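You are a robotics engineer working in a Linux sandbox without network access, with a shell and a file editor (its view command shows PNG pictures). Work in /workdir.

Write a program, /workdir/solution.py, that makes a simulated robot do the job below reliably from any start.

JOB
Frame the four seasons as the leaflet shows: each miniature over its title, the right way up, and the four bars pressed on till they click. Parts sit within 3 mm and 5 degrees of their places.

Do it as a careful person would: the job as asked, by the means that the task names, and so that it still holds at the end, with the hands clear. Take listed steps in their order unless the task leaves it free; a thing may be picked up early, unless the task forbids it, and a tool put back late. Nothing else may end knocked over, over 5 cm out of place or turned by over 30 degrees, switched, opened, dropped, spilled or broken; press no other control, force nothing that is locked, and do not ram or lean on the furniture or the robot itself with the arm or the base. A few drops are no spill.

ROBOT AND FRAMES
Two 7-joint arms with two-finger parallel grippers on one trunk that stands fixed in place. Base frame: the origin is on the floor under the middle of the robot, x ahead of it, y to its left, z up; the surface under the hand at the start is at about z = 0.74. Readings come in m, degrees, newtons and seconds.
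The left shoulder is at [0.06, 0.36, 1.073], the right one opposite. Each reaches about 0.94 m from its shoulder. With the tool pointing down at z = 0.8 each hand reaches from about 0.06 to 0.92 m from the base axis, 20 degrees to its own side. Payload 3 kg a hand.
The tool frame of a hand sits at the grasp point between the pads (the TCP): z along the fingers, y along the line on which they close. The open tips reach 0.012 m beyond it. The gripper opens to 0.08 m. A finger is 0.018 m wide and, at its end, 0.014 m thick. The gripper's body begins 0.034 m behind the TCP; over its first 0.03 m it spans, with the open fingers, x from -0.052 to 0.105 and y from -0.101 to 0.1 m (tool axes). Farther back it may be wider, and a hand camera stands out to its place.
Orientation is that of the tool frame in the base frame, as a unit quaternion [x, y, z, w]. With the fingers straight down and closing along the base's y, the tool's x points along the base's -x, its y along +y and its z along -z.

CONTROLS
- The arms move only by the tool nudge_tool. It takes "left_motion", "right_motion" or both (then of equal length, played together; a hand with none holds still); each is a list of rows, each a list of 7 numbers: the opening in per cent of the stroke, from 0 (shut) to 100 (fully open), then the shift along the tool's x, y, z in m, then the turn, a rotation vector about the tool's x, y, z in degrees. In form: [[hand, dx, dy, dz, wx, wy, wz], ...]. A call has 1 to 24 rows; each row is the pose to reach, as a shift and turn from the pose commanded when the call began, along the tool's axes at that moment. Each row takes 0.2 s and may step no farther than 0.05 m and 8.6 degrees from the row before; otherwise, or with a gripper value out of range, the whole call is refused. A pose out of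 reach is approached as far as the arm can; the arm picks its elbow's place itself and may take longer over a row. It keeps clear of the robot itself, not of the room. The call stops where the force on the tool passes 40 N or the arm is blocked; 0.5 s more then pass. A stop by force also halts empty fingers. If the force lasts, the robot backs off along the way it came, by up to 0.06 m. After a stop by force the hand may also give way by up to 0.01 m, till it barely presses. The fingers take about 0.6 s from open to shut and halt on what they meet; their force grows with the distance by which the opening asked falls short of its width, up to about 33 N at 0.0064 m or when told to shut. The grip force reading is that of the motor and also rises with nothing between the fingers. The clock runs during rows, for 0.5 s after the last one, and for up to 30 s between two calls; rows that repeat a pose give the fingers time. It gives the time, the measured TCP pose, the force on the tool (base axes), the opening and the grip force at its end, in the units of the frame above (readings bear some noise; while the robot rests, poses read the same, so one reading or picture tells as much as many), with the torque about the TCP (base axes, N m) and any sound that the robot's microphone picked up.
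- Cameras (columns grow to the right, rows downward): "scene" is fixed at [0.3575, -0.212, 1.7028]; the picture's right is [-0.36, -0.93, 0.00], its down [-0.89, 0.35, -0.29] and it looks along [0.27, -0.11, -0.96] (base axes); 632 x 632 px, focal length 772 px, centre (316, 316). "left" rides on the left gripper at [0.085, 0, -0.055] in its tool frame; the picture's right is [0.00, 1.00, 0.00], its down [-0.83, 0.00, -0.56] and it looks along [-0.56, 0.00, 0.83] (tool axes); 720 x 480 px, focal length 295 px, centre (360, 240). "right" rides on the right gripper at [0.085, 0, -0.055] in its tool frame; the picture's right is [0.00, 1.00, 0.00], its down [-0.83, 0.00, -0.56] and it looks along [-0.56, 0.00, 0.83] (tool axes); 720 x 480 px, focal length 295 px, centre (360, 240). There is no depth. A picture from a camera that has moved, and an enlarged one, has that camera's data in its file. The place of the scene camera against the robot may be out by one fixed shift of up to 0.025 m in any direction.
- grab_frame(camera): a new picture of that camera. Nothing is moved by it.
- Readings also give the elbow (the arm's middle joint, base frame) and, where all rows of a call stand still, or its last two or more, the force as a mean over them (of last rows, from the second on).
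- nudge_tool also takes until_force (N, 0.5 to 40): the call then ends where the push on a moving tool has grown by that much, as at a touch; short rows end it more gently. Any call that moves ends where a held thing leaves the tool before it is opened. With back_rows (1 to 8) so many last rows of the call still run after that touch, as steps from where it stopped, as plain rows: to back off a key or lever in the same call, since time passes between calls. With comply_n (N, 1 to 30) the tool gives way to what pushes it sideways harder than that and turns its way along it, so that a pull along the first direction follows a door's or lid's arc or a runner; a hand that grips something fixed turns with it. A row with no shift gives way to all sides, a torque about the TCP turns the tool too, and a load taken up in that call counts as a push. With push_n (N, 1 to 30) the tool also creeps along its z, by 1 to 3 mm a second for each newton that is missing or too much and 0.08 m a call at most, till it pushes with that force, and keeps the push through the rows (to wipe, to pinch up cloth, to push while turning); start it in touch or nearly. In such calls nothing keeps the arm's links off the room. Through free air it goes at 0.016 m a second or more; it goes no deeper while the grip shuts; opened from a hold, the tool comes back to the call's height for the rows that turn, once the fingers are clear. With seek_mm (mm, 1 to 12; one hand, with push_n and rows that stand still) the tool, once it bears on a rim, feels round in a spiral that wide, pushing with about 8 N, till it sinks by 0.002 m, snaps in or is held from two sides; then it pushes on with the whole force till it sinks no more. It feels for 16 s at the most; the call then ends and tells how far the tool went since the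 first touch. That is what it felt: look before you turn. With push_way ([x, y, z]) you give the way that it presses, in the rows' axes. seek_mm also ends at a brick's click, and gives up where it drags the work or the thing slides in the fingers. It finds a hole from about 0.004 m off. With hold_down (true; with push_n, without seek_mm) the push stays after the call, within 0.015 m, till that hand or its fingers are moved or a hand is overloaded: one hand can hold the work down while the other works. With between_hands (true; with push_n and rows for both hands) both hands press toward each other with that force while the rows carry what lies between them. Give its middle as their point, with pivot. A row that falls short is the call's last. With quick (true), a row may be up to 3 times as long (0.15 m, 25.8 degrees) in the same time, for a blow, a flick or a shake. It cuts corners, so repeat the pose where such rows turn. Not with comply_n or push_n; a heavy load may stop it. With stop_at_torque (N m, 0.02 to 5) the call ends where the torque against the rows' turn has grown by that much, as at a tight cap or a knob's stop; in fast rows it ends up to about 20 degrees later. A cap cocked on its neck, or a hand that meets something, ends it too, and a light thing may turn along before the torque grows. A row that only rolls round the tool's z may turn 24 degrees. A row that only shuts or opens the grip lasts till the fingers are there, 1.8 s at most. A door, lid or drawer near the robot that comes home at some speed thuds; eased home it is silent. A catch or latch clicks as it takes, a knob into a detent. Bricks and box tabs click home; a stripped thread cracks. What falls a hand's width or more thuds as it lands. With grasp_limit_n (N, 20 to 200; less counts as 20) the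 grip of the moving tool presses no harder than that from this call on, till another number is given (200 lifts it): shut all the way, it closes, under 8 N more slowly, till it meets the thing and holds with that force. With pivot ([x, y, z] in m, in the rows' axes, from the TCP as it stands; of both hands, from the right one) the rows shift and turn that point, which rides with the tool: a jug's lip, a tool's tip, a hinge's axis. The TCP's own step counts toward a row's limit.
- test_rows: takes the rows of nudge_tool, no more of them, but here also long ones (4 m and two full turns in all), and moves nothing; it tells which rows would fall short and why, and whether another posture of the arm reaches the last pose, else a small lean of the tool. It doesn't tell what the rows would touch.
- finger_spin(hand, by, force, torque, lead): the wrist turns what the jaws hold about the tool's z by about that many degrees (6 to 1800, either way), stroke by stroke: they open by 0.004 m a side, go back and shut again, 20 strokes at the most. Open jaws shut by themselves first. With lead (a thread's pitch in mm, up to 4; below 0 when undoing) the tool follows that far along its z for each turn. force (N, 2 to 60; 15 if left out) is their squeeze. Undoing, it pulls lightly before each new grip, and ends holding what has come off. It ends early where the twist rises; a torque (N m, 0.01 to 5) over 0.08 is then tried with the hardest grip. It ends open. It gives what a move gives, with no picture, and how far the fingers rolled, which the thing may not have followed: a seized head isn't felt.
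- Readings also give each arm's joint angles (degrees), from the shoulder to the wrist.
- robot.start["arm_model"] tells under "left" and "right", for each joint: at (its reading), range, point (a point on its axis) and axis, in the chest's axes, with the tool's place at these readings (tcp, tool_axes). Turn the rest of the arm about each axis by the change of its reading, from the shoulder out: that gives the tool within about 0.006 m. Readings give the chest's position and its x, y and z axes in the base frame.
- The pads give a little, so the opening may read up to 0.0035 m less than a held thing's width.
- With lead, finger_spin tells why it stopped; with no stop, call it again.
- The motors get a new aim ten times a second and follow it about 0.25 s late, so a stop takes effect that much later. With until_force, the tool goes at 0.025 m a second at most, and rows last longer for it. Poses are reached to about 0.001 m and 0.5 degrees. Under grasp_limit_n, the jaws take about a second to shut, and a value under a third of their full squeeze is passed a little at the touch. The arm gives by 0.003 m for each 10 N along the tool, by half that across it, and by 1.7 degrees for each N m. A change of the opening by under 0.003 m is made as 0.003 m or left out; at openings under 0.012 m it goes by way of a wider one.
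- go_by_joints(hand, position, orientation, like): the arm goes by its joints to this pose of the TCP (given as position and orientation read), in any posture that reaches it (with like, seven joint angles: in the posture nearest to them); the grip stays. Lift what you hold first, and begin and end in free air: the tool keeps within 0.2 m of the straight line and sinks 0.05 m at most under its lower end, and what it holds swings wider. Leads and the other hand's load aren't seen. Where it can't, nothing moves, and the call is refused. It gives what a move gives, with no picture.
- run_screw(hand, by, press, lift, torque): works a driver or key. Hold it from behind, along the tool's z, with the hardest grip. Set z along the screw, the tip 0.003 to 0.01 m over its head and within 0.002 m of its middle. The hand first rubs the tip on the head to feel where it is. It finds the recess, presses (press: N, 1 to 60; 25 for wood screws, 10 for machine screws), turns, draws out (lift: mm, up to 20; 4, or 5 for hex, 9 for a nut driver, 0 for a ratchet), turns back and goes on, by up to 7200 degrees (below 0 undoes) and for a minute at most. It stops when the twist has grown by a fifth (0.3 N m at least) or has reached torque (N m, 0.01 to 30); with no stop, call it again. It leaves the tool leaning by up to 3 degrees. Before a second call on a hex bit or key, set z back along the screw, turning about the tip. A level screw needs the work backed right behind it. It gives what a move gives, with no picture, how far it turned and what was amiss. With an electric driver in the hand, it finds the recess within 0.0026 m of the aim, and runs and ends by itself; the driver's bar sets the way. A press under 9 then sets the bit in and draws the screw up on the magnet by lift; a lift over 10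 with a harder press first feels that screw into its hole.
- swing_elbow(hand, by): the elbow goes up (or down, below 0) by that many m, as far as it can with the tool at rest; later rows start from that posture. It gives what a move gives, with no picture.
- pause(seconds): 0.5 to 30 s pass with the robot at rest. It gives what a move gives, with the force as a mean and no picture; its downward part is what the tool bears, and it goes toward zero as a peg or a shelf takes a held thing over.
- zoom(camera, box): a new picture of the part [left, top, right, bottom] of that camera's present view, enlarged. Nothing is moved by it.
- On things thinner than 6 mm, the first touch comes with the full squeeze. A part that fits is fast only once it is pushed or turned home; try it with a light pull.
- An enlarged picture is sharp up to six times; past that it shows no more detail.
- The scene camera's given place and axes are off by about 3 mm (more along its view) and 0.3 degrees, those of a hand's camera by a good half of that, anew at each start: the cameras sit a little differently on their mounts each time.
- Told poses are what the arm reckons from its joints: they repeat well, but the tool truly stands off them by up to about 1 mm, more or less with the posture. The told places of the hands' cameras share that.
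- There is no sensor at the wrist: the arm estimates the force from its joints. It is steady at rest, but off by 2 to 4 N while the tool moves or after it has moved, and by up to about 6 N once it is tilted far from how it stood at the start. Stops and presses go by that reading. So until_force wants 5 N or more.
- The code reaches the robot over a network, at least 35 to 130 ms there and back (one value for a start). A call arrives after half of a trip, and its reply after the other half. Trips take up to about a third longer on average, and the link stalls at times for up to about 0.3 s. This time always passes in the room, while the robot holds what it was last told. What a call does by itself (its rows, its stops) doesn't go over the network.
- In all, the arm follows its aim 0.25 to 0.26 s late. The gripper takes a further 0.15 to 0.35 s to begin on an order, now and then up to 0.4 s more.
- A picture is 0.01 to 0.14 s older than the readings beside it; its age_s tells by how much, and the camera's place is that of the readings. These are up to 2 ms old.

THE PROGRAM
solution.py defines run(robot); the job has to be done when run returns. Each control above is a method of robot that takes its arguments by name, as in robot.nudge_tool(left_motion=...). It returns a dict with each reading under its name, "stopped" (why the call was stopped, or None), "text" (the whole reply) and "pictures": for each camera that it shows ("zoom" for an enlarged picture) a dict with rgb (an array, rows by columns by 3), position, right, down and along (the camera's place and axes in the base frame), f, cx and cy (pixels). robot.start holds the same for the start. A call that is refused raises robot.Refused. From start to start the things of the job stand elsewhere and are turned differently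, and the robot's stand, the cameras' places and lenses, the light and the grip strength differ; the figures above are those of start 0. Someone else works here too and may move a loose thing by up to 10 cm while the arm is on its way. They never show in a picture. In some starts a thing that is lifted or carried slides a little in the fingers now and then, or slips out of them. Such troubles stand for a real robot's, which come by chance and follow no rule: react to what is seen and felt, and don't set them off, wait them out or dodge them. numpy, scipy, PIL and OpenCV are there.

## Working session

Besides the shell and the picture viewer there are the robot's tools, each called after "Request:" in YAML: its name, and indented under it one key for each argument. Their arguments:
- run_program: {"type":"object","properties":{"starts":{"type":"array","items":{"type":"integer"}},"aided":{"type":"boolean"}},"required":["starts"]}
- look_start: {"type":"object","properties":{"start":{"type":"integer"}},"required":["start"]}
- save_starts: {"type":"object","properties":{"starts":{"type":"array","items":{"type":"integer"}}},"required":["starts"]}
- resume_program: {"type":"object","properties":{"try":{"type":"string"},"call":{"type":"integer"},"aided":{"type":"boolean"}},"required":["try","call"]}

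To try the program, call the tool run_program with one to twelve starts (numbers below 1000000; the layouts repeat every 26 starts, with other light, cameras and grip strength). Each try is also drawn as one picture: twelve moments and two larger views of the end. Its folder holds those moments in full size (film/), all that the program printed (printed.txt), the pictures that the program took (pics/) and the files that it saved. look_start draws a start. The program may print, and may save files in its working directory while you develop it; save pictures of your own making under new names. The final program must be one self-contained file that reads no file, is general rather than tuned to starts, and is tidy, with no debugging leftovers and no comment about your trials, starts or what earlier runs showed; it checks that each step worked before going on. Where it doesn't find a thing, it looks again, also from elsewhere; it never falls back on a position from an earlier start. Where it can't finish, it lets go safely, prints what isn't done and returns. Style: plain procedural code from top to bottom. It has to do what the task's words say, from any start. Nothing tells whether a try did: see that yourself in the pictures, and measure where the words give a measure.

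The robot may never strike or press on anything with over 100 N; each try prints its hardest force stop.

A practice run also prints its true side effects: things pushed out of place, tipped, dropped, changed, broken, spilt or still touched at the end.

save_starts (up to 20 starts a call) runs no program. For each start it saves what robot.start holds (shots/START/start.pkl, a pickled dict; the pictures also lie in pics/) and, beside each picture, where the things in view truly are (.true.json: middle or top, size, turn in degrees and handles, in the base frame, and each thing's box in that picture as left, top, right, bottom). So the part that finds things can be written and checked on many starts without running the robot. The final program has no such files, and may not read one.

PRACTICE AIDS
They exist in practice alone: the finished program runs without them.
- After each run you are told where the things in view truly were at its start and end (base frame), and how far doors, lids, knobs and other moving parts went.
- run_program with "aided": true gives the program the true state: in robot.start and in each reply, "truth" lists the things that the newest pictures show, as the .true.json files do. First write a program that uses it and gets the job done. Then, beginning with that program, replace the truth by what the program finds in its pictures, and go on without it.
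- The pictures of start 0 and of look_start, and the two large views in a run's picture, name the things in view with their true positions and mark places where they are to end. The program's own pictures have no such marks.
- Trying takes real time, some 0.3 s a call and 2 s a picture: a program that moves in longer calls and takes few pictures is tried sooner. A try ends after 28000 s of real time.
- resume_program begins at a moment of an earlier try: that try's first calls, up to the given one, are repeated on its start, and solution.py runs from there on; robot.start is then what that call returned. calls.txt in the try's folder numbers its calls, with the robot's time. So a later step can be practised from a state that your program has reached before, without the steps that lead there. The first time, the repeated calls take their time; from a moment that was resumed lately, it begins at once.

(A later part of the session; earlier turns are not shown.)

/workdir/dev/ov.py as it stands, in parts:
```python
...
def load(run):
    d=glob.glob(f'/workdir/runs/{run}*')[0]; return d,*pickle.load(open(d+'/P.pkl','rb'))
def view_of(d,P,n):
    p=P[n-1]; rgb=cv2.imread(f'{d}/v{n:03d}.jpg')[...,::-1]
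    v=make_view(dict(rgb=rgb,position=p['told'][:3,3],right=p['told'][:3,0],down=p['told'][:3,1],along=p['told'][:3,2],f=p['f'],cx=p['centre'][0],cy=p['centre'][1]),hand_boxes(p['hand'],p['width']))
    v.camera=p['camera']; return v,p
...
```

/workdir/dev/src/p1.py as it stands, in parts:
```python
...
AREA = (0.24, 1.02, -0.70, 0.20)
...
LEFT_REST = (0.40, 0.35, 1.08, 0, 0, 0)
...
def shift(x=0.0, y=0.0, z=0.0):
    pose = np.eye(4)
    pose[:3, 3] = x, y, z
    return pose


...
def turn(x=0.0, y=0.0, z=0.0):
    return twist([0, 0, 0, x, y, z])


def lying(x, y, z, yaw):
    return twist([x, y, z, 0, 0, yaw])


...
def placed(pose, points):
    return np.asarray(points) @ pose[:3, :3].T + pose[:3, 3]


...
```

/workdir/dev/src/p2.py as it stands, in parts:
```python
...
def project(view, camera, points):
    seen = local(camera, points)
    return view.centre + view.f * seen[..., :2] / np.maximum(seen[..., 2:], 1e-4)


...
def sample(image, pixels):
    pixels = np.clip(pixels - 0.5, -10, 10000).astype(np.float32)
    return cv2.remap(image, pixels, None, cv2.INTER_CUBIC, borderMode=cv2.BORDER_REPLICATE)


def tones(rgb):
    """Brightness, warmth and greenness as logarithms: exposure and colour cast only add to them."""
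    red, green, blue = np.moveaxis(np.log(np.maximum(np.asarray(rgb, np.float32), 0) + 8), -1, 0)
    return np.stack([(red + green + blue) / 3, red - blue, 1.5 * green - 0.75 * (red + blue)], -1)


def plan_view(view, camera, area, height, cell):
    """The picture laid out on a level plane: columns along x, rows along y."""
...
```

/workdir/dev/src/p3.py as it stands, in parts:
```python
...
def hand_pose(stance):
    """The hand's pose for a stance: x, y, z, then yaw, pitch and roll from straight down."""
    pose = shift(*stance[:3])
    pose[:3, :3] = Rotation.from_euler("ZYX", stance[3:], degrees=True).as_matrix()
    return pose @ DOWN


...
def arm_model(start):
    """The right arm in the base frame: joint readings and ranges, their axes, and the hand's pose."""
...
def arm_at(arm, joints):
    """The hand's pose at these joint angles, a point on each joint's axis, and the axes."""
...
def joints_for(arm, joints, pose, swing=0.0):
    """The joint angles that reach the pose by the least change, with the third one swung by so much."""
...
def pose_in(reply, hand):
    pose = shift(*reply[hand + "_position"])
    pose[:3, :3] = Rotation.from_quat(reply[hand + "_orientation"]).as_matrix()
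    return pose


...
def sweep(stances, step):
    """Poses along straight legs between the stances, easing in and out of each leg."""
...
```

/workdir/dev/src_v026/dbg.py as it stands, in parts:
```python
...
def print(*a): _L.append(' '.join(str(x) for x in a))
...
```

View /workdir/dev/a.png

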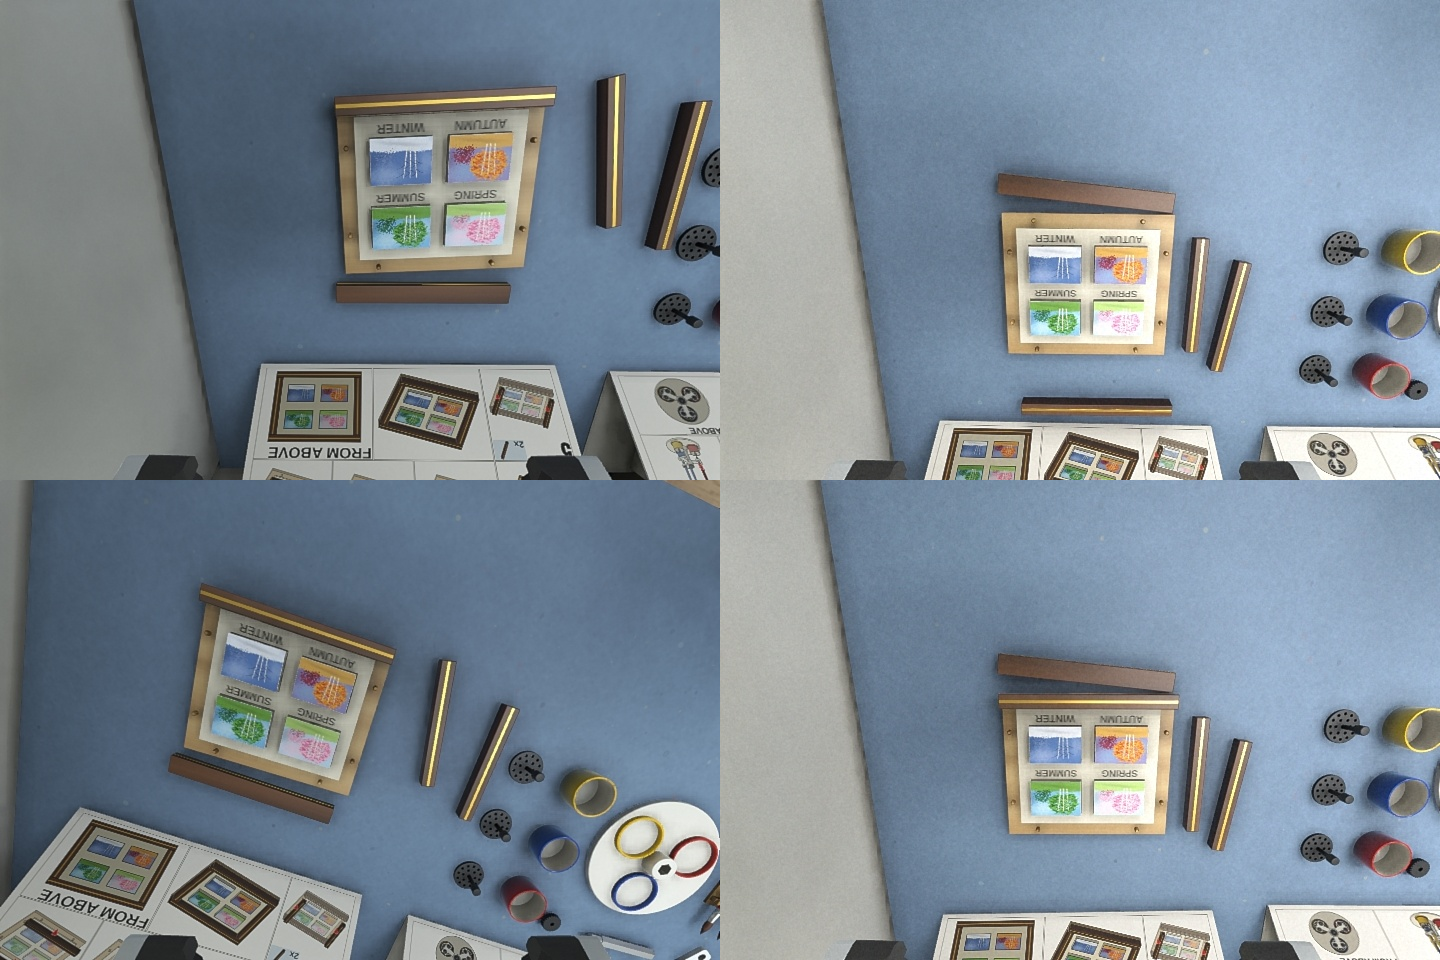

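```bash
cd /workdir; cat > dev/t23.py <<'E'
import sys; sys.argv=['x']; exec(open('/workdir/dev/ov.py').read().split("if __name__")[0])
st=pickle.load(open('/workdir/shots/8/start.pkl','rb'))
s2=dict(st); s2['arm_model']={'right':st['arm_model']['left']}; arm=arm_model(s2); print(arm.range)
q=np.array(st['left_joint angles']); start=pose_in(st,'left')
def go(q,poses):
    e=0
    for p in poses:
        q=joints_for(arm,q,p); e=max(e,np.linalg.norm((arm_at(arm,q)[0]-p)[:3,3]))
    return q,round(e,4),arm_at(arm,q)[1][3]
q,*_=go(q,sweep([np.r_[start[:3,3],0,0,0],np.array(LEFT_REST)],.04)); print(q)
for yaw,pitch in ((-90,-90),(-90,90),(90,90),(90,-90)):
    s=np.array((.45,-.02,.94,yaw,pitch,0)); P=hand_pose(s)
    if P[1,2]>0: continue
    q1,e,el=go(q,sweep([np.array(LEFT_REST),s],.04)); print(yaw,pitch,'x',P[:3,0],q1,e,el)
    q2,e,el=go(q1,[P@shift(z=.01*k) for k in range(10)]); print('  in',q2,e)
    for r in (90,-90): print('  roll',r,*go(q2,[P@shift(z=.09)@turn(z=r*k/15) for k in range(16)]))
# colours
for run,n in (('030_start18',93),('026_start5',13),('030_start18',94),('030_start17',8),('030_start3',8),('030_start20',8)):
    d,P,F=load(run); v,p=view_of(d,P,n); plan=plan_view(v,v.camera,AREA,p['table']+.018,.002); t=plan.tones-np.median(plan.tones[plan.seen],0)
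    def at(pose,size,z): 
        pts=placed(pose,[(x,y,z) for x in np.linspace(-.4,.4,9)*size[0] for y in size[1:]]); return np.median(tones(sample(v.rgb,project(v,v.camera,pts[None]))[0])-np.median(plan.tones[plan.seen],0),0)
    P1=P[n]; out=[at(P1['board'],(.2,.088,-.088),.014) if len(p['filled'])<5 else 0]
    out+=[at(ps,(.15,.0055,-.0055),.024) for k,ps in P1['loose'] if 'bar' in k][:2]
    if n>10: out.append(at(lying(.769,-.223,.74,-90) if '18' in run else lying(.55,-.231,.74,-95),(.2,0),.018))
    print(run,*out)
E
python dev/t23.py
```

```text
[[-164.  -99. -164.    6. -164.  -33. -209.]
 [ 164.   99.  164.  174.  164.  179.  119.]]
[ 12.28 -38.88  -9.56 152.89  -6.56  65.74   7.49]
-90 -90 x [ 0.  0. -1.] [ 121.3   -99.   -112.99  142.23  -49.31    3.25  -69.61] 0.0288 [0.28 0.58 0.99]
  in [ 140.95  -99.   -106.87  134.91  -28.91   -8.3   -83.39] 0.0241
  roll 90 [ 141.33  -99.   -109.82  131.06  -54.2    -6.88 -151.03] 0.0174 [0.35 0.49 1.  ]
  roll -90 [140.74 -99.   -98.69 136.02  16.33  -8.56 -33.02] 0.0137 [0.35 0.49 1.01]
90 90 x [ 0. -0.  1.] [ 22.37  18.37   3.37 139.4  113.53  79.7   19.87] 0.0 [0.22 0.29 1.35]
  in [ 28.33  23.64   8.2  130.25 121.91  72.47  20.23] 0.0
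  roll 90 [ 35.06  23.36   1.33 130.5  123.2   74.49 -68.66] 0.0 [0.22 0.24 1.33]
  roll -90 [ 21.62  24.26  15.08 130.   120.61  70.35 109.11] 0.0 [0.24 0.27 1.33]
030_start18 0 [-0.15  0.25 -0.07] [-0.29  0.29 -0.05] [-0.42  0.44 -0.07]
026_start5 [0.05 0.73 0.09] [-0.46  0.61 -0.07]
030_start18 0 [-0.08  0.53 -0.03] [-0.08  0.54 -0.02] [-0.41  0.77 -0.06]
030_start17 [ 0.16 -0.04 -0.04] [ 0.24 -0.04 -0.04] [ 0.24 -0.04 -0.02]
030_start3 [0.05 0.73 0.07] [-0.51  0.79 -0.02] [-0.38  0.73 -0.02]
030_start20 [0.08 0.69 0.08] [-0.59  0.79  0.  ] [-0.54  0.73 -0.02]
```

```bash
cd /workdir; ls; ls dev; wc -l dev/src/*.py; cat dev/build.sh; cat dev/src/p1.py
```

```text
__pycache__
dev
pics
runs
shots
solution.py
start0
a.png
b.png
base.py
build.sh
geo.pkl
geo.py
hand.py
kin.py
last_debug.py
lay.py
m0.png
m1.png
m2.png
mont.py
o2.py
ortho.py
ov.py
resume.sh
show.py
sim.py
src
src_v020
src_v021
src_v026
sum.sh
t1.py
t10.py
t11.py
t12.py
t13.py
t14.py
t15.py
t16.py
t17.py
t18.py
t19.py
t2.py
t20.py
t21.py
t22.py
t23.py
t3.py
t4.py
t5.py
t6.py
t7.py
t8.py
t9.py
tex.py
x1.py
x2.py
  139 dev/src/dbg.py
  181 dev/src/p1.py
  416 dev/src/p2.py
  528 dev/src/p3.py
  371 dev/src/p4.py
 1635 total
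#!/bin/sh
cd /workdir/dev/src
if [ "$1" = final ]; then cat p1.py p2.py p3.py p4.py > ../../solution.py; else cat p1.py p2.py p3.py p4.py dbg.py > ../../solution.py; fi
python -m py_compile ../../solution.py && wc -l ../../solution.py
"""Frames the four seasons with the right hand and its camera.

The parts are found in an overview picture and measured close up by fitting their edges.
A part that the upright hand cannot take is first moved to a free spot with a leaning grip.
Poses are 4 x 4 matrices; a part's origin is the middle of its underside. Units: m, degrees, N.
"""
import contextlib
import functools
import itertools
from types import SimpleNamespace as Record

import cv2
import numpy as np
from scipy.spatial import cKDTree
from scipy.spatial.transform import Rotation

# ---------------------------------------------------------------- the kit

SEASONS = ("summer", "spring", "winter", "autumn")
SIZE = {season: np.array([0.068, 0.048, 0.016]) for season in SEASONS}
SIZE["long bar"] = np.array([0.224, 0.018, 0.024])
SIZE["short bar"] = np.array([0.157, 0.018, 0.024])
BOARD = np.array([0.224, 0.194, 0.014])
MAT = np.array([0.1868, 0.1568, 0.019])
WINDOW = np.array([0.0693, 0.0493])
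PEGS = [(i * x, j * y) for x, y in ((0.070, 0.088), (0.103, 0.048)) for i in (-1, 1) for j in (-1, 1)]
PEG_TOP = 0.024
CHAMFER, BEVEL = 0.002, 0.0003
STRIPE_WIDTH, STRIPE_INSET = 0.004, 0.001
LEAFLET_LEAN, LEAFLET_LIP = 30.0, 0.005

# Kind and place on the board (x, y, turn), in the order of the leaflet's steps.
SEATS = (("summer", 0.043, 0.039, 0), ("spring", -0.043, 0.039, 0),
         ("winter", 0.043, -0.033, 0), ("autumn", -0.043, -0.033, 0),
         ("long bar", 0, 0.088, 0), ("long bar", 0, -0.088, 0),
         ("short bar", -0.103, 0, 90), ("short bar", 0.103, 0, 90))

# A short bar has little play between the long ones: one end dips in first and is slid up to its
# neighbour, then the other follows. Steps of height, slide toward that end, and dip.
END_FIRST = ((0.030, -0.0015, 3), (0.024, -0.0015, 3), (0.024, 0.0014, 3), (0.020, 0.0008, 0))

# Colours of sky, ground, crown and bush; then those of the other surfaces.
PAINT = {"spring": ((132, 125, 132), (103, 120, 63), (145, 100, 110), (125, 94, 103)),
         "summer": ((100, 130, 142), (62, 90, 33), (64, 100, 55), (45, 76, 62)),
         "autumn": ((92, 95, 120), (131, 96, 43), (140, 84, 38), (85, 42, 54)),
         "winter": ((74, 92, 122), (150, 150, 150), (72, 89, 118), (70, 86, 114))}
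TRUNK_RGB, TABLE_RGB, WOOD_RGB = (160, 155, 140), (58, 68, 78), (125, 98, 62)
MAT_RGB, TITLE_RGB = (155, 148, 130), (110, 105, 92)

# ---------------------------------------------------------------- the robot

SHOULDER = np.array([0.06, -0.36, 1.073])
UPPER_ARM, FOREARM, FOREARM_KINK = 0.3266, 0.3928, 12.1
REACH = (0.27, 0.708)
LEAST_BEND, EASY_BEND = -15, 10
ELBOW_SIZE = (0.111, 0.055)
YAW_RANGE = (-95, 195)
LENS = np.array([[0, -0.82679, -0.56251, 0.085], [1, 0, 0, 0], [0, -0.56251, 0.82679, -0.055], [0, 0, 0, 1]])
CLEAR_SIGHT = np.array([-0.375, 0, 0.927])
STROKE = 0.08
TIP = 0.012
APPROACH = 0.04
DOWN = np.diag([-1.0, 1.0, -1.0, 1.0])
HAND_BOXES = (((-0.022, -0.102, -0.110), (0.022, 0.102, -0.040)),   # body
              ((-0.022, -0.096, -0.040), (0.022, 0.096, -0.034)),   # its rounded front
              ((-0.055, -0.020, -0.085), (0.030, 0.020, -0.043)),   # box at its back
              ((0.078, -0.016, -0.084), (0.112, 0.016, -0.048)),    # camera
              ((-0.048, -0.048, -0.290), (0.048, 0.048, -0.110)))   # wrist

# ---------------------------------------------------------------- the work place

TABLE_HEIGHT = 0.74
AREA = (0.24, 1.02, -0.70, 0.20)
CLUTTER_HEIGHT = 0.056
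LEFT_REST = (0.40, 0.35, 1.08, 0, 0, 0)
OVERVIEWS = ((0.62, -0.24, 1.24, 0, 15, 0), (0.52, -0.20, 1.24, 0, 15, 0),
             (0.66, -0.30, 1.20, 0, 8, 0), (0.62, -0.12, 1.22, 20, 12, 0))
OVERVIEW_BOX = (105, 0, 615, 340)
TURNING_SPOTS = ((0.54, -0.22), (0.64, -0.26))
CALIBRATION_VIEWS = ((-75, 15), (0, 15), (0, -15), (80, 20), (100, -10), (175, 20))


class Trouble(Exception):
    """A step did not go as planned; the table has to be looked at anew."""


# ---------------------------------------------------------------- poses and boxes

def shift(x=0.0, y=0.0, z=0.0):
    pose = np.eye(4)
    pose[:3, 3] = x, y, z
    return pose


def twist(vector):
    """The pose with the given shift (first three) and rotation vector in degrees (last three)."""
    pose = shift(*vector[:3])
    pose[:3, :3] = Rotation.from_rotvec(vector[3:], degrees=True).as_matrix()
    return pose


def untwist(pose):
    return np.r_[pose[:3, 3], Rotation.from_matrix(pose[:3, :3]).as_rotvec(degrees=True)]


def turn(x=0.0, y=0.0, z=0.0):
    return twist([0, 0, 0, x, y, z])


def lying(x, y, z, yaw):
    return twist([x, y, z, 0, 0, yaw])


def between(first, second):
    """The second pose as seen from the first."""
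    return np.linalg.inv(first) @ second


def placed(pose, points):
    return np.asarray(points) @ pose[:3, :3].T + pose[:3, 3]


def local(pose, points):
    return (np.asarray(points) - pose[:3, 3]) @ pose[:3, :3]


def yaw_of(pose):
    return np.degrees(np.arctan2(pose[1, 0], pose[0, 0]))


def unit(vector):
    return vector / np.linalg.norm(vector)


def angle_between(first, second):
    return np.degrees(np.arccos(np.clip(unit(first) @ unit(second), -1, 1)))


def wrapped(angle, low=-180.0):
    return (angle - low) % 360 + low


def block(pose, size):
    """The box (pose, low corner, high corner) of a thing that stands on its origin."""
    return pose, np.array(size) * (-0.5, -0.5, 0), np.array(size) * (0.5, 0.5, 1)


def corners(box):
    return placed(box[0], list(itertools.product(*zip(box[1], box[2]))))


def hand_boxes(pose, opening):
    """Pads, fingers and the rest of the hand as boxes."""
    boxes = []
    for side in (-1, 1):
        for half, near, far, back, front in ((0.009, 0, 0.014, -0.005, TIP),
                                             (0.011, 0.006, 0.021, -0.015, -0.005),
                                             (0.012, 0.010, 0.027, -0.034, -0.015)):
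            low, high = sorted(side * (opening / 2 + np.array([near, far])))
            boxes.append(((-half, low, back), (half, high, front)))
    return [(pose, np.array(low), np.array(high)) for low, high in boxes + list(HAND_BOXES)]


def hidden(eye, points, boxes, margin=0.0):
    """Tells for each point whether one of the boxes lies between it and the eye."""
    blocked = np.zeros(len(points), bool)
    for pose, low, high in boxes:
        start = local(pose, eye)
        ray = local(pose, points) - start + 1e-9
        one, other = (low - margin - start) / ray, (high + margin - start) / ray
        enter, leave = np.minimum(one, other).max(1), np.maximum(one, other).min(1)
        blocked |= (enter < leave) & (enter > 0) & (enter < 1)
    return blocked


def gap_to(box, points):
    """How far the points lie outside the box (below 0: inside)."""
    inside = local(box[0], points)
    return np.maximum(box[1] - inside, inside - box[2]).max(-1)
```

```bash
cd /workdir; cat dev/src/p2.py
```

```text
# ---------------------------------------------------------------- pictures

def make_view(picture, screen):
    """A picture with its camera's told pose, its colour gradients and the boxes that screen it."""
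    told = shift(*picture["position"])
    axes = np.column_stack([picture[name] for name in ("right", "down", "along")])
    told[:3, :3] = Rotation.from_matrix(axes).as_matrix()
    rgb = np.asarray(picture["rgb"], np.float32)
    smooth = cv2.GaussianBlur(rgb, (0, 0), 0.7)
    slopes = [cv2.Sobel(smooth, cv2.CV_32F, dx, 1 - dx, scale=1 / 8) for dx in (1, 0)]
    return Record(rgb=rgb, slopes=slopes, told=told, f=picture["f"], screen=screen,
                  centre=np.array([picture["cx"], picture["cy"]]))


def project(view, camera, points):
    seen = local(camera, points)
    return view.centre + view.f * seen[..., :2] / np.maximum(seen[..., 2:], 1e-4)


def in_picture(view, pixels, margin=0.0):
    size = np.array(view.rgb.shape[1::-1])
    return ((pixels > margin) & (pixels < size - margin)).all(-1)


def sample(image, pixels):
    pixels = np.clip(pixels - 0.5, -10, 10000).astype(np.float32)
    return cv2.remap(image, pixels, None, cv2.INTER_CUBIC, borderMode=cv2.BORDER_REPLICATE)


def tones(rgb):
    """Brightness, warmth and greenness as logarithms: exposure and colour cast only add to them."""
    red, green, blue = np.moveaxis(np.log(np.maximum(np.asarray(rgb, np.float32), 0) + 8), -1, 0)
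    return np.stack([(red + green + blue) / 3, red - blue, 1.5 * green - 0.75 * (red + blue)], -1)


def plan_view(view, camera, area, height, cell):
    """The picture laid out on a level plane: columns along x, rows along y."""
    xs, ys = np.arange(area[0], area[1], cell), np.arange(area[2], area[3], cell)
    points = np.stack([*np.meshgrid(xs, ys), np.full((len(ys), len(xs)), height)], -1)
    pixels = project(view, camera, points)
    seen = in_picture(view, pixels)
    seen[seen] = ~hidden(camera[:3, 3], points[seen], view.screen, 0.002)
    blur = 0.4 * cell * view.f / max(camera[2, 3] - height, 0.05)
    rgb = sample(cv2.GaussianBlur(view.rgb, (0, 0), blur), pixels)
    if seen.any():
        rgb[~seen] = np.median(rgb[seen], axis=0)
    return Record(rgb=rgb, tones=tones(rgb), seen=seen, points=points, cell=cell)


# ---------------------------------------------------------------- finding things roughly

def canvas(size, rim, cell):
    """Coordinates, four to a cell, over a rectangle and a rim round it."""
    counts = np.round((np.array(size[:2]) + 2 * rim) / cell).astype(int) * 4
    return np.meshgrid(*[(np.arange(n) - (n - 1) / 2) * cell / 4 for n in counts])


def shrunk(rgb):
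    small = cv2.resize(rgb, None, fx=0.25, fy=0.25, interpolation=cv2.INTER_AREA)
    return tones(cv2.GaussianBlur(small, (0, 0), 0.6))


def miniature_pattern(season, cell):
    """The painting: birches left, a bush right, ground below; with some table round it."""
    x, y = canvas(SIZE[season], 0.005, cell)
    sky, ground, crown, bush = PAINT[season]
    rgb = np.full((*x.shape, 3), sky, np.float32)
    rgb[y < -0.011] = ground
    rgb[np.hypot((x - 0.019) / 0.011, (y + 0.005) / 0.008) < 1] = bush
    rgb[np.hypot((x + 0.0105) / 0.020, (y - 0.0065) / 0.0155) < 1] = crown
    for trunk in (-0.016, -0.0105, -0.005):
        rgb[(abs(x - trunk) < 0.0006) & (abs(y - 0.001) < 0.015)] = TRUNK_RGB
    rgb[(abs(x) > SIZE[season][0] / 2) | (abs(y) > SIZE[season][1] / 2)] = TABLE_RGB
    return shrunk(rgb)


def board_pattern(cell, filled):
    """The board with its mat and titles, and with the parts of the filled seats."""
    x, y = canvas(BOARD, 0.006, cell)
    rgb = np.full((*x.shape, 3), TABLE_RGB, np.float32)
    rgb[(abs(x) < BOARD[0] / 2) & (abs(y) < BOARD[1] / 2)] = WOOD_RGB
    rgb[(abs(x) < MAT[0] / 2) & (abs(y) < MAT[1] / 2)] = MAT_RGB
    for seat, (kind, left, up, yaw) in enumerate(SEATS):
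        half = SIZE[kind][1::-1] / 2 if yaw else SIZE[kind][:2] / 2
        inside = (abs(x - left) < half[0]) & (abs(y - up) < half[1])
        if kind in SEASONS:
            rgb[inside] = np.mean(PAINT[kind], axis=0) if seat in filled else WOOD_RGB
            rgb[(abs(x - left) < 0.026) & (abs(y - up + 0.0325) < 0.0045)] = TITLE_RGB
        elif seat in filled:
            rgb[inside] = np.array(WOOD_RGB) * 0.55
    return shrunk(rgb)


def best_matches(plan, patterns, step, allowed):
    """For each pattern: the score, middle and turn of its best match where the middle is allowed."""
    rows, columns = plan.seen.shape
    side = int(np.hypot(rows, columns))
    best = {name: (-1.0, plan.points[0, 0], 0.0) for name in patterns}
    for yaw in np.arange(0, 180, step):
        warp = cv2.getRotationMatrix2D(((columns - 1) / 2, (rows - 1) / 2), yaw, 1)
        warp[:, 2] += (side - columns) / 2, (side - rows) / 2
        image = cv2.warpAffine(plan.tones, warp, (side, side), borderMode=cv2.BORDER_REPLICATE)
        mask = cv2.warpAffine(allowed.astype(np.uint8), warp, (side, side), flags=cv2.INTER_NEAREST)
        for (name, pattern), flip in itertools.product(patterns.items(), (0, 180)):
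            height, width = pattern.shape[:2]
            left, top, wide, high = cv2.boundingRect(mask)
            left, top = max(left - width // 2, 0), max(top - height // 2, 0)
            part = image[top:top + high + height - 1, left:left + wide + width - 1]
            if part.shape[0] < height or part.shape[1] < width:
                continue
            scores = cv2.matchTemplate(part, np.rot90(pattern, flip // 90).copy(), cv2.TM_CCOEFF_NORMED)
            scores *= mask[top + height // 2:, left + width // 2:][:len(scores), :scores.shape[1]]
            _, score, _, (column, row) = cv2.minMaxLoc(scores)
            if score > best[name][0]:
                middle = (left + column + (width - 1) / 2, top + row + (height - 1) / 2, 1)
                offset = cv2.invertAffineTransform(warp) @ middle * plan.cell
                best[name] = score, plan.points[0, 0] + (*offset, 0), yaw + flip
    return best


def find_stripes(plan, allowed):
    """Thin, straight gold lines on a dark ground, as (middle, turn, length)."""
    light = cv2.GaussianBlur(np.log(plan.rgb[..., :2].mean(-1).clip(0) + 8), (0, 0), 0.7)
    disc = cv2.getStructuringElement(cv2.MORPH_ELLIPSE, (int(0.013 / plan.cell) | 1,) * 2)
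    ridge = cv2.morphologyEx(light, cv2.MORPH_TOPHAT, disc)
    warmth = cv2.GaussianBlur(plan.tones[..., 1], (0, 0), 1) - np.median(plan.tones[..., 1])
    gold = (ridge > 0.25) & (warmth > 0.15) & allowed & plan.seen
    stripes = []
    lines = cv2.HoughLinesP(gold.astype(np.uint8), 1, np.pi / 360, int(0.06 / plan.cell),
                            minLineLength=0.10 / plan.cell, maxLineGap=0.003 / plan.cell)
    points, weights = plan.points[gold], ridge[gold]
    for line in [] if lines is None else lines[:, 0]:
        ends = plan.points[line[1], line[0]], plan.points[line[3], line[2]]
        middle, along = np.mean(ends, axis=0), (ends[1] - ends[0]) / np.linalg.norm(ends[1] - ends[0])
        for _ in range(3):
            near = np.flatnonzero(abs(np.cross(points - middle, along)[:, 2]) < 0.0025)
            near = near[np.argsort((points[near] - middle) @ along)]
            steps = (points[near] - middle) @ along
            runs = np.r_[0, np.cumsum(np.diff(steps) > 0.0045)]
            near = near[runs == runs[abs(steps).argmin()]]
            middle = np.average(points[near], axis=0, weights=weights[near])
            along = np.linalg.svd(points[near] - middle, full_matrices=False)[2][0]
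        steps = (points[near] - middle) @ along
        middle = middle + along * (steps.min() + steps.max()) / 2
        if all(np.linalg.norm(middle - other[0]) > 0.008 for other in stripes):
            stripes.append((middle, np.degrees(np.arctan2(along[1], along[0])), np.ptp(steps)))
    return stripes


def find_limits(plan, board):
    """The wall's y, the x of the leaflet's foot and of the table's front, and what is bare table."""
    warmth = cv2.GaussianBlur(plan.tones[..., 1], (0, 0), 1)
    on_board = local(board, plan.points)
    middle_strip = (abs(on_board[..., 0]) < 0.005) & (abs(on_board[..., 1]) < 0.06) & plan.seen
    table = np.quantile(warmth[plan.seen], 0.25)
    bare = (warmth < table + 0.4 * (np.median(warmth[middle_strip]) - table)) & plan.seen
    _, labels, stats, _ = cv2.connectedComponentsWithStats(bare.astype(np.uint8))
    bare = labels == 1 + stats[1:, cv2.CC_STAT_AREA].argmax()
    x, y = plan.points[..., 0], plan.points[..., 1]
    wall = np.median(np.where(bare, y, np.inf).min(0)[bare.sum(0) > 0.2 / plan.cell])
    across = (y[:, 0] > wall + 0.18) & (y[:, 0] < wall + 0.50)
    foot = np.quantile(np.where(bare, x, -np.inf).max(1)[across], 0.7) - LEAFLET_LIP
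    front = np.median(np.where(bare, x, np.inf).min(1)[across])
    return wall, foot, front, bare


# ---------------------------------------------------------------- measuring things exactly

# When an edge is sought, by the sine of the angle under which the side below it is seen.
ALWAYS, SIDE_HIDDEN, SIDE_SEEN = (-1, 1), (-1, 0.01), (0.01, 1)
SIDE_GLIMPSED, SIDE_SHOWN = (0.01, 0.5), (0.12, 1)
BEVEL_HIDDEN, BEVEL_SHOWN = (-1, -0.65), (-0.65, 1)

# How the colour changes outward across an edge.
ANY_CHANGE, LESS_BLUE, LESS_WARM, LESS_GOLD = (0, 0, 0), (0, 0, -1), (-0.7, 0, 0.7), (-0.7, -0.7, 0)

# How far a pose may be off its guess: shifts, then turns.
LYING_FLAT = (0.01, 0.01, 0.0005, 0.2, 0.2, 5)
NEARLY_FLAT = (0.01, 0.01, 0.003, 1, 1, 5)
PROPPED_MINIATURE = (0.02, 0.02, 0.02, 15, 15, 10)
PROPPED_BAR = (0.01, 0.005, 0.002, 0.3, 1.5, 3)
TRIANGULATED = (0.005, 0.0005, 0.0005, 0.3, 0.3, 0.3)
HELD_SQUARE = (0.005, 0.002, 0.004, 0.5, 4, 0.5)
IN_SEAT = (0.0006, 0.0006, 0.00001, 0.01, 0.01, 0.5)


def rectangle(pose, size, when, change, spacing=0.005, inward=False):
    """Edge marks round a rectangle, one a row: point, way along, way out, when seen, colour change."""
    marks = []
    for axis, side in itertools.product((0, 1), (-1, 1)):
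        along, out = np.eye(3)[axis], np.eye(3)[1 - axis] * side
        count = max(int(size[axis] / spacing), 4 if size[axis] > 0.01 else 1)
        for step in ((np.arange(count) + 0.5) / count - 0.5) * (size[axis] - 0.003):
            point = along * step + out * size[1 - axis] / 2
            marks.append([*placed(pose, point), *pose[:3, :3] @ along,
                          *pose[:3, :3] @ (-out if inward else out), *when, *change])
    return np.array(marks)


def top_marks(pose, kind, spacing=0.005):
    """The rim of a miniature's painting, or the sides of a bar's stripe."""
    size, top = SIZE[kind], pose @ shift(z=SIZE[kind][2])
    if kind in SEASONS:
        return np.vstack([rectangle(top, size - 2 * BEVEL, SIDE_HIDDEN, ANY_CHANGE, spacing),
                          rectangle(top @ shift(z=-BEVEL), size, SIDE_SEEN, ANY_CHANGE, spacing)])
    return rectangle(top, (size[0], STRIPE_WIDTH), ALWAYS, LESS_GOLD, spacing)[:-2]


def part_marks(kind):
    size = SIZE[kind]
    if kind in SEASONS:
        sides = rectangle(shift(z=CHAMFER), size, SIDE_SHOWN, ANY_CHANGE)
        return np.vstack([top_marks(shift(), kind, 0.003), sides])
    sides = rectangle(shift(z=size[2]), size - 0.0003, SIDE_HIDDEN, ANY_CHANGE)
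    return np.vstack([top_marks(shift(), kind), sides[sides[:, 3] != 0]])


def bevel_marks(kind):
    """A miniature's outline as it shows from close by, where its pale bevel stands out from the table."""
    size = SIZE[kind]
    return np.vstack([rectangle(shift(z=size[2] - BEVEL), size, BEVEL_SHOWN, LESS_GOLD, 0.002),
                      rectangle(shift(z=size[2]), size - 2 * BEVEL, BEVEL_HIDDEN, ANY_CHANGE, 0.002)])


def moved_marks(pose, marks):
    return np.hstack([placed(pose, marks[:, :3]), marks[:, 3:6] @ pose[:3, :3].T,
                      marks[:, 6:9] @ pose[:3, :3].T, marks[:, 9:]])


def seat_on_board(seat):
    _, x, y, yaw = SEATS[seat]
    return lying(x, y, BOARD[2], yaw)


def board_marks(filled):
    """The edges of the board, and those of the parts that lie in its seats at the given poses."""
    marks = [rectangle(shift(z=MAT[2]), MAT, ALWAYS, LESS_BLUE),
             rectangle(shift(z=BOARD[2] - 0.0002), BOARD, SIDE_HIDDEN, LESS_WARM),
             rectangle(shift(z=BOARD[2] - 0.0002), BOARD - 0.0007, SIDE_GLIMPSED, LESS_GOLD)]
    for seat, (kind, x, y, _) in enumerate(SEATS):
        if seat in filled:
            marks.append(top_marks(filled[seat], kind))
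        elif kind in SEASONS:
            marks.append(rectangle(shift(x, y, MAT[2]), WINDOW, SIDE_HIDDEN, LESS_BLUE, inward=True))
    return np.vstack(marks)


def find_edges(view, marks, pose, boxes, reach):
    """Searches across each visible mark for its edge; gives marks, edge pixels, normals, strengths."""
    camera = view.camera
    eye, points = camera[:3, 3], placed(pose, marks[:, :3])
    along, out = marks[:, 3:6] @ pose[:3, :3].T, marks[:, 6:9] @ pose[:3, :3].T
    facing = ((eye - points) * out).sum(1) / np.linalg.norm(eye - points, axis=1)
    due = (facing > marks[:, 9]) & (facing < marks[:, 10]) & in_picture(view, project(view, camera, points), 4)
    due &= ~hidden(eye, points, view.screen, 0.0015) & ~hidden(eye, points, boxes, 0.001)
    marks, points, along, out = marks[due], points[due], along[due], out[due]
    if not len(marks):
        return marks, np.zeros((0, 2)), np.zeros((0, 2)), np.zeros(0)
    pixels = project(view, camera, points)
    tangent = project(view, camera, points + 0.001 * along) - pixels
    normal = tangent[:, ::-1] * (1, -1) / np.linalg.norm(tangent, axis=1, keepdims=True)
    normal *= np.sign(((project(view, camera, points + 0.001 * out) - pixels) * normal).sum(1))[:, None]
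    radius = np.maximum(reach * view.f / np.linalg.norm(eye - points, axis=1), 2.0)
    steps = np.linspace(-1, 1, 49)
    probes = pixels[:, None] + (radius[:, None] * steps)[..., None] * normal[:, None]
    change = np.mean([sample(view.slopes[axis], probes + k * tangent[:, None]) * normal[:, axis, None, None]
                      for k in (-1.2, -0.6, 0, 0.6, 1.2) for axis in (0, 1)], axis=0) * 2
    strength = np.where(marks[:, 11:].any(1)[:, None], (change * marks[:, None, 11:]).sum(-1),
                        np.linalg.norm(change, axis=-1))
    peaks = (strength[:, 1:-1] >= strength[:, :-2]) & (strength[:, 1:-1] > strength[:, 2:])
    best = (np.where(peaks, strength[:, 1:-1], 0) * (1 - 0.6 * steps[1:-1] ** 2)).argmax(1)
    rows = np.arange(len(marks))
    before, at, after = (strength[rows, best + k] for k in range(3))
    offset = np.clip(0.5 * (after - before) / np.maximum(2 * at - before - after, 1e-6), -0.5, 0.5)
    found = pixels + (radius * (steps[best + 1] + offset * (steps[1] - steps[0])))[:, None] * normal
    return marks, found, normal, np.where(peaks[rows, best], at, 0)


def misses(view, camera, pose, edges):
    """By how many pixels each mark misses its edge."""
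    marks, found, normal, _ = edges
    return ((project(view, camera, placed(pose, marks[:, :3])) - found) * normal).sum(1)


def adjust(errors, values, spread, trust, tolerance):
    """Robust least squares; the values are expected to be near 0, within their spread."""
    for _ in range(5):
        now = errors(values)
        slopes = 25 * np.column_stack([errors(values + step) - errors(values - step) for step in np.diag(spread / 50)])
        weighted = slopes.T * trust / (1 + (now / tolerance) ** 2) ** 2
        values = values - spread * np.linalg.solve(weighted @ slopes + np.eye(len(values)),
                                                   weighted @ now + values / spread)
    return values


def trust_in(edges):
    return np.clip(edges[3] / 4 - 0.25, 0, 1)


def settle(view, marks, guess, spread, boxes, reach):
    """Moves the guessed pose onto the edges; gives the pose and the share of marks that agree."""
    values, spread = np.zeros(6), np.array(spread, float)
    pixel = np.linalg.norm(view.camera[:3, 3] - guess[:3, 3]) / view.f
    for radius in [reach, reach] + [r for r in (0.004, 0.002, 0.001) if r < reach] + [0.0007]:
        edges = find_edges(view, marks, guess @ twist(values), boxes, radius)
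        if len(edges[0]) < 15:
            return guess, 0.0
        values = adjust(lambda v: misses(view, view.camera, guess @ twist(v), edges), values, spread,
                        trust_in(edges), max(radius / pixel, 1.2))
    pose = guess @ twist(values)
    edges = find_edges(view, marks, pose, boxes, 0.0015)
    if len(edges[0]) < 15:
        return guess, 0.0
    agree = (abs(misses(view, view.camera, pose, edges)) < max(0.0004 / pixel, 0.8)) & (edges[3] > 2)
    lengthwise = abs(edges[0][:, 3:6] @ marks[0, 3:6]) > 0.7
    return pose, np.mean([agree[group].mean() for group in (lengthwise, ~lengthwise) if group.sum() > 3])


def fit(view, marks, guess, spread, boxes, reach):
    """The best pose from searches of growing width round the guess, with its quality."""
    results = []
    for width in (0.001, 0.002, 0.004, 0.008, 0.016):
        if width <= reach and all(quality < 0.93 for _, quality in results):
            results.append(settle(view, marks, guess, spread, boxes, width))
    return max(results, key=lambda result: result[1])


def stripe_slide(view, kind, pose, boxes):
    """How far the bar lies along itself from the pose, by its stripe's ends; None if none is seen."""
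    length, _, height = SIZE[kind]
    steps, across = np.arange(-150, 151) * 0.0001, np.arange(-12, 13) * 0.0005
    slides, weights = [], []
    for side in (-1, 1):
        x, y = np.meshgrid(side * (length / 2 - STRIPE_INSET + steps), across)
        points = placed(pose, np.stack([x, y, np.full_like(x, height)], -1))
        pixels = project(view, view.camera, points)
        colour = tones(sample(view.rgb, pixels))
        yellow = 0.75 * colour[..., 1] + colour[..., 2] / 3
        stripe = yellow[abs(across) < 0.0013].mean(0) - yellow[abs(across) > 0.0033].mean(0)
        drop = np.convolve(stripe, np.repeat([-1, 1], 30) / 30, "valid")
        end = drop.argmax() + 30
        seen = in_picture(view, pixels[12, end], 3)
        seen &= not hidden(view.camera[:3, 3], points[12, [end]], view.screen + boxes, 0.002).any()
        if seen and drop.max() > 0.3 * max(stripe[:end].mean(), 0.3) and 0 < drop.argmax() < len(drop) - 1:
            slides.append(side * steps[end])
            weights.append(np.sum((pixels[12, end + 5] - pixels[12, end - 5]) ** 2))
    return np.average(slides, weights=weights) if slides else None


def fit_bar(view, kind, frame, offset, spread, boxes, reach, needs_end=True):
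    """Finds a bar near frame @ offset by its sides and its stripe; gives the moved frame and the quality."""
    marks = moved_marks(offset, part_marks(kind))
    for width in (reach, 0.001):
        frame, quality = fit(view, marks, frame, spread, boxes, width)
        slide = stripe_slide(view, kind, frame @ offset, boxes)
        if slide is None:
            return frame, 0.0 if needs_end else quality
        frame = frame @ offset @ shift(slide) @ np.linalg.inv(offset)
    return frame, quality


def face_picture(view, rgb, pose, rim=0.0):
    """The painting of a miniature at this pose as seen straight on, a millimetre to a cell."""
    size = SIZE[SEASONS[0]]
    x, y = (grid[1::4, 1::4] + 0.001 / 8 for grid in canvas(size, rim - 0.001, 0.001))
    points = placed(pose, np.stack([x, y, np.full_like(x, size[2])], -1))
    return tones(sample(rgb, project(view, view.camera, points)))


def softened(view, pose):
    """The picture, blurred to about a millimetre at the pose."""
    return cv2.GaussianBlur(view.rgb, (0, 0), 0.0005 * view.f / np.linalg.norm((view.camera - pose)[:3, 3]))


def detail(face):
    """The pattern of a face without its shading, scaled to unit contrast."""
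    pattern = cv2.GaussianBlur(face, (0, 0), 0.7) - cv2.GaussianBlur(face, (0, 0), 5)
    return pattern / (pattern.std() + 1e-6)


def best_slide(view, rgb, wanted, pose, rim):
    """The shift along its face, up to the rim, at which the pose best shows the wanted detail; with its score."""
    around = detail(face_picture(view, rgb, pose, rim))
    _, score, _, place = cv2.minMaxLoc(cv2.matchTemplate(around, wanted, cv2.TM_CCOEFF_NORMED))
    return score, shift(*(np.array(place) * 0.001 - rim))


def fit_face(view, face, frame, offset, spread, starts=((0,) * 6,)):
    """Finds a known painting near frame @ offset; gives the moved frame and the likeness."""
    rgb, wanted, candidates = softened(view, frame @ offset), detail(face), []
    for start in starts:
        score, slide = best_slide(view, rgb, wanted, frame @ twist(start) @ offset, 0.016)
        candidates.append((score, untwist(twist(start) @ offset @ slide @ np.linalg.inv(offset))))

    def errors(values):
        return (detail(face_picture(view, rgb, frame @ twist(values) @ offset)) - wanted).ravel()

    results = []
    for _, values in sorted(candidates, key=lambda candidate: -candidate[0])[:3]:
        for _ in range(3):
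            values = adjust(errors, values, np.array(spread), 0.1, 3.0)
        results.append((frame @ twist(values), 1 - np.mean(errors(values) ** 2) / 2))
    return max(results, key=lambda result: result[1])


def seek_face(view, face, point):
    """Finds a known painting within 0.03 m of the point, however it is turned or tilted."""
    rgb, wanted, candidates = softened(view, shift(*point)), detail(face), []
    leans = [shift()] + [turn(22 * np.cos(way), 22 * np.sin(way)) for way in np.radians(range(0, 360, 45))]
    for yaw, lean in itertools.product(range(0, 360, 12), leans):
        pose = lying(*point, yaw) @ lean
        score, slide = best_slide(view, rgb, wanted, pose, 0.03)
        candidates.append((score, pose @ slide))
    return max((fit_face(view, face, pose, np.eye(4), PROPPED_MINIATURE)
                for _, pose in sorted(candidates, key=lambda candidate: -candidate[0])[:4]),
               key=lambda result: result[1])
```

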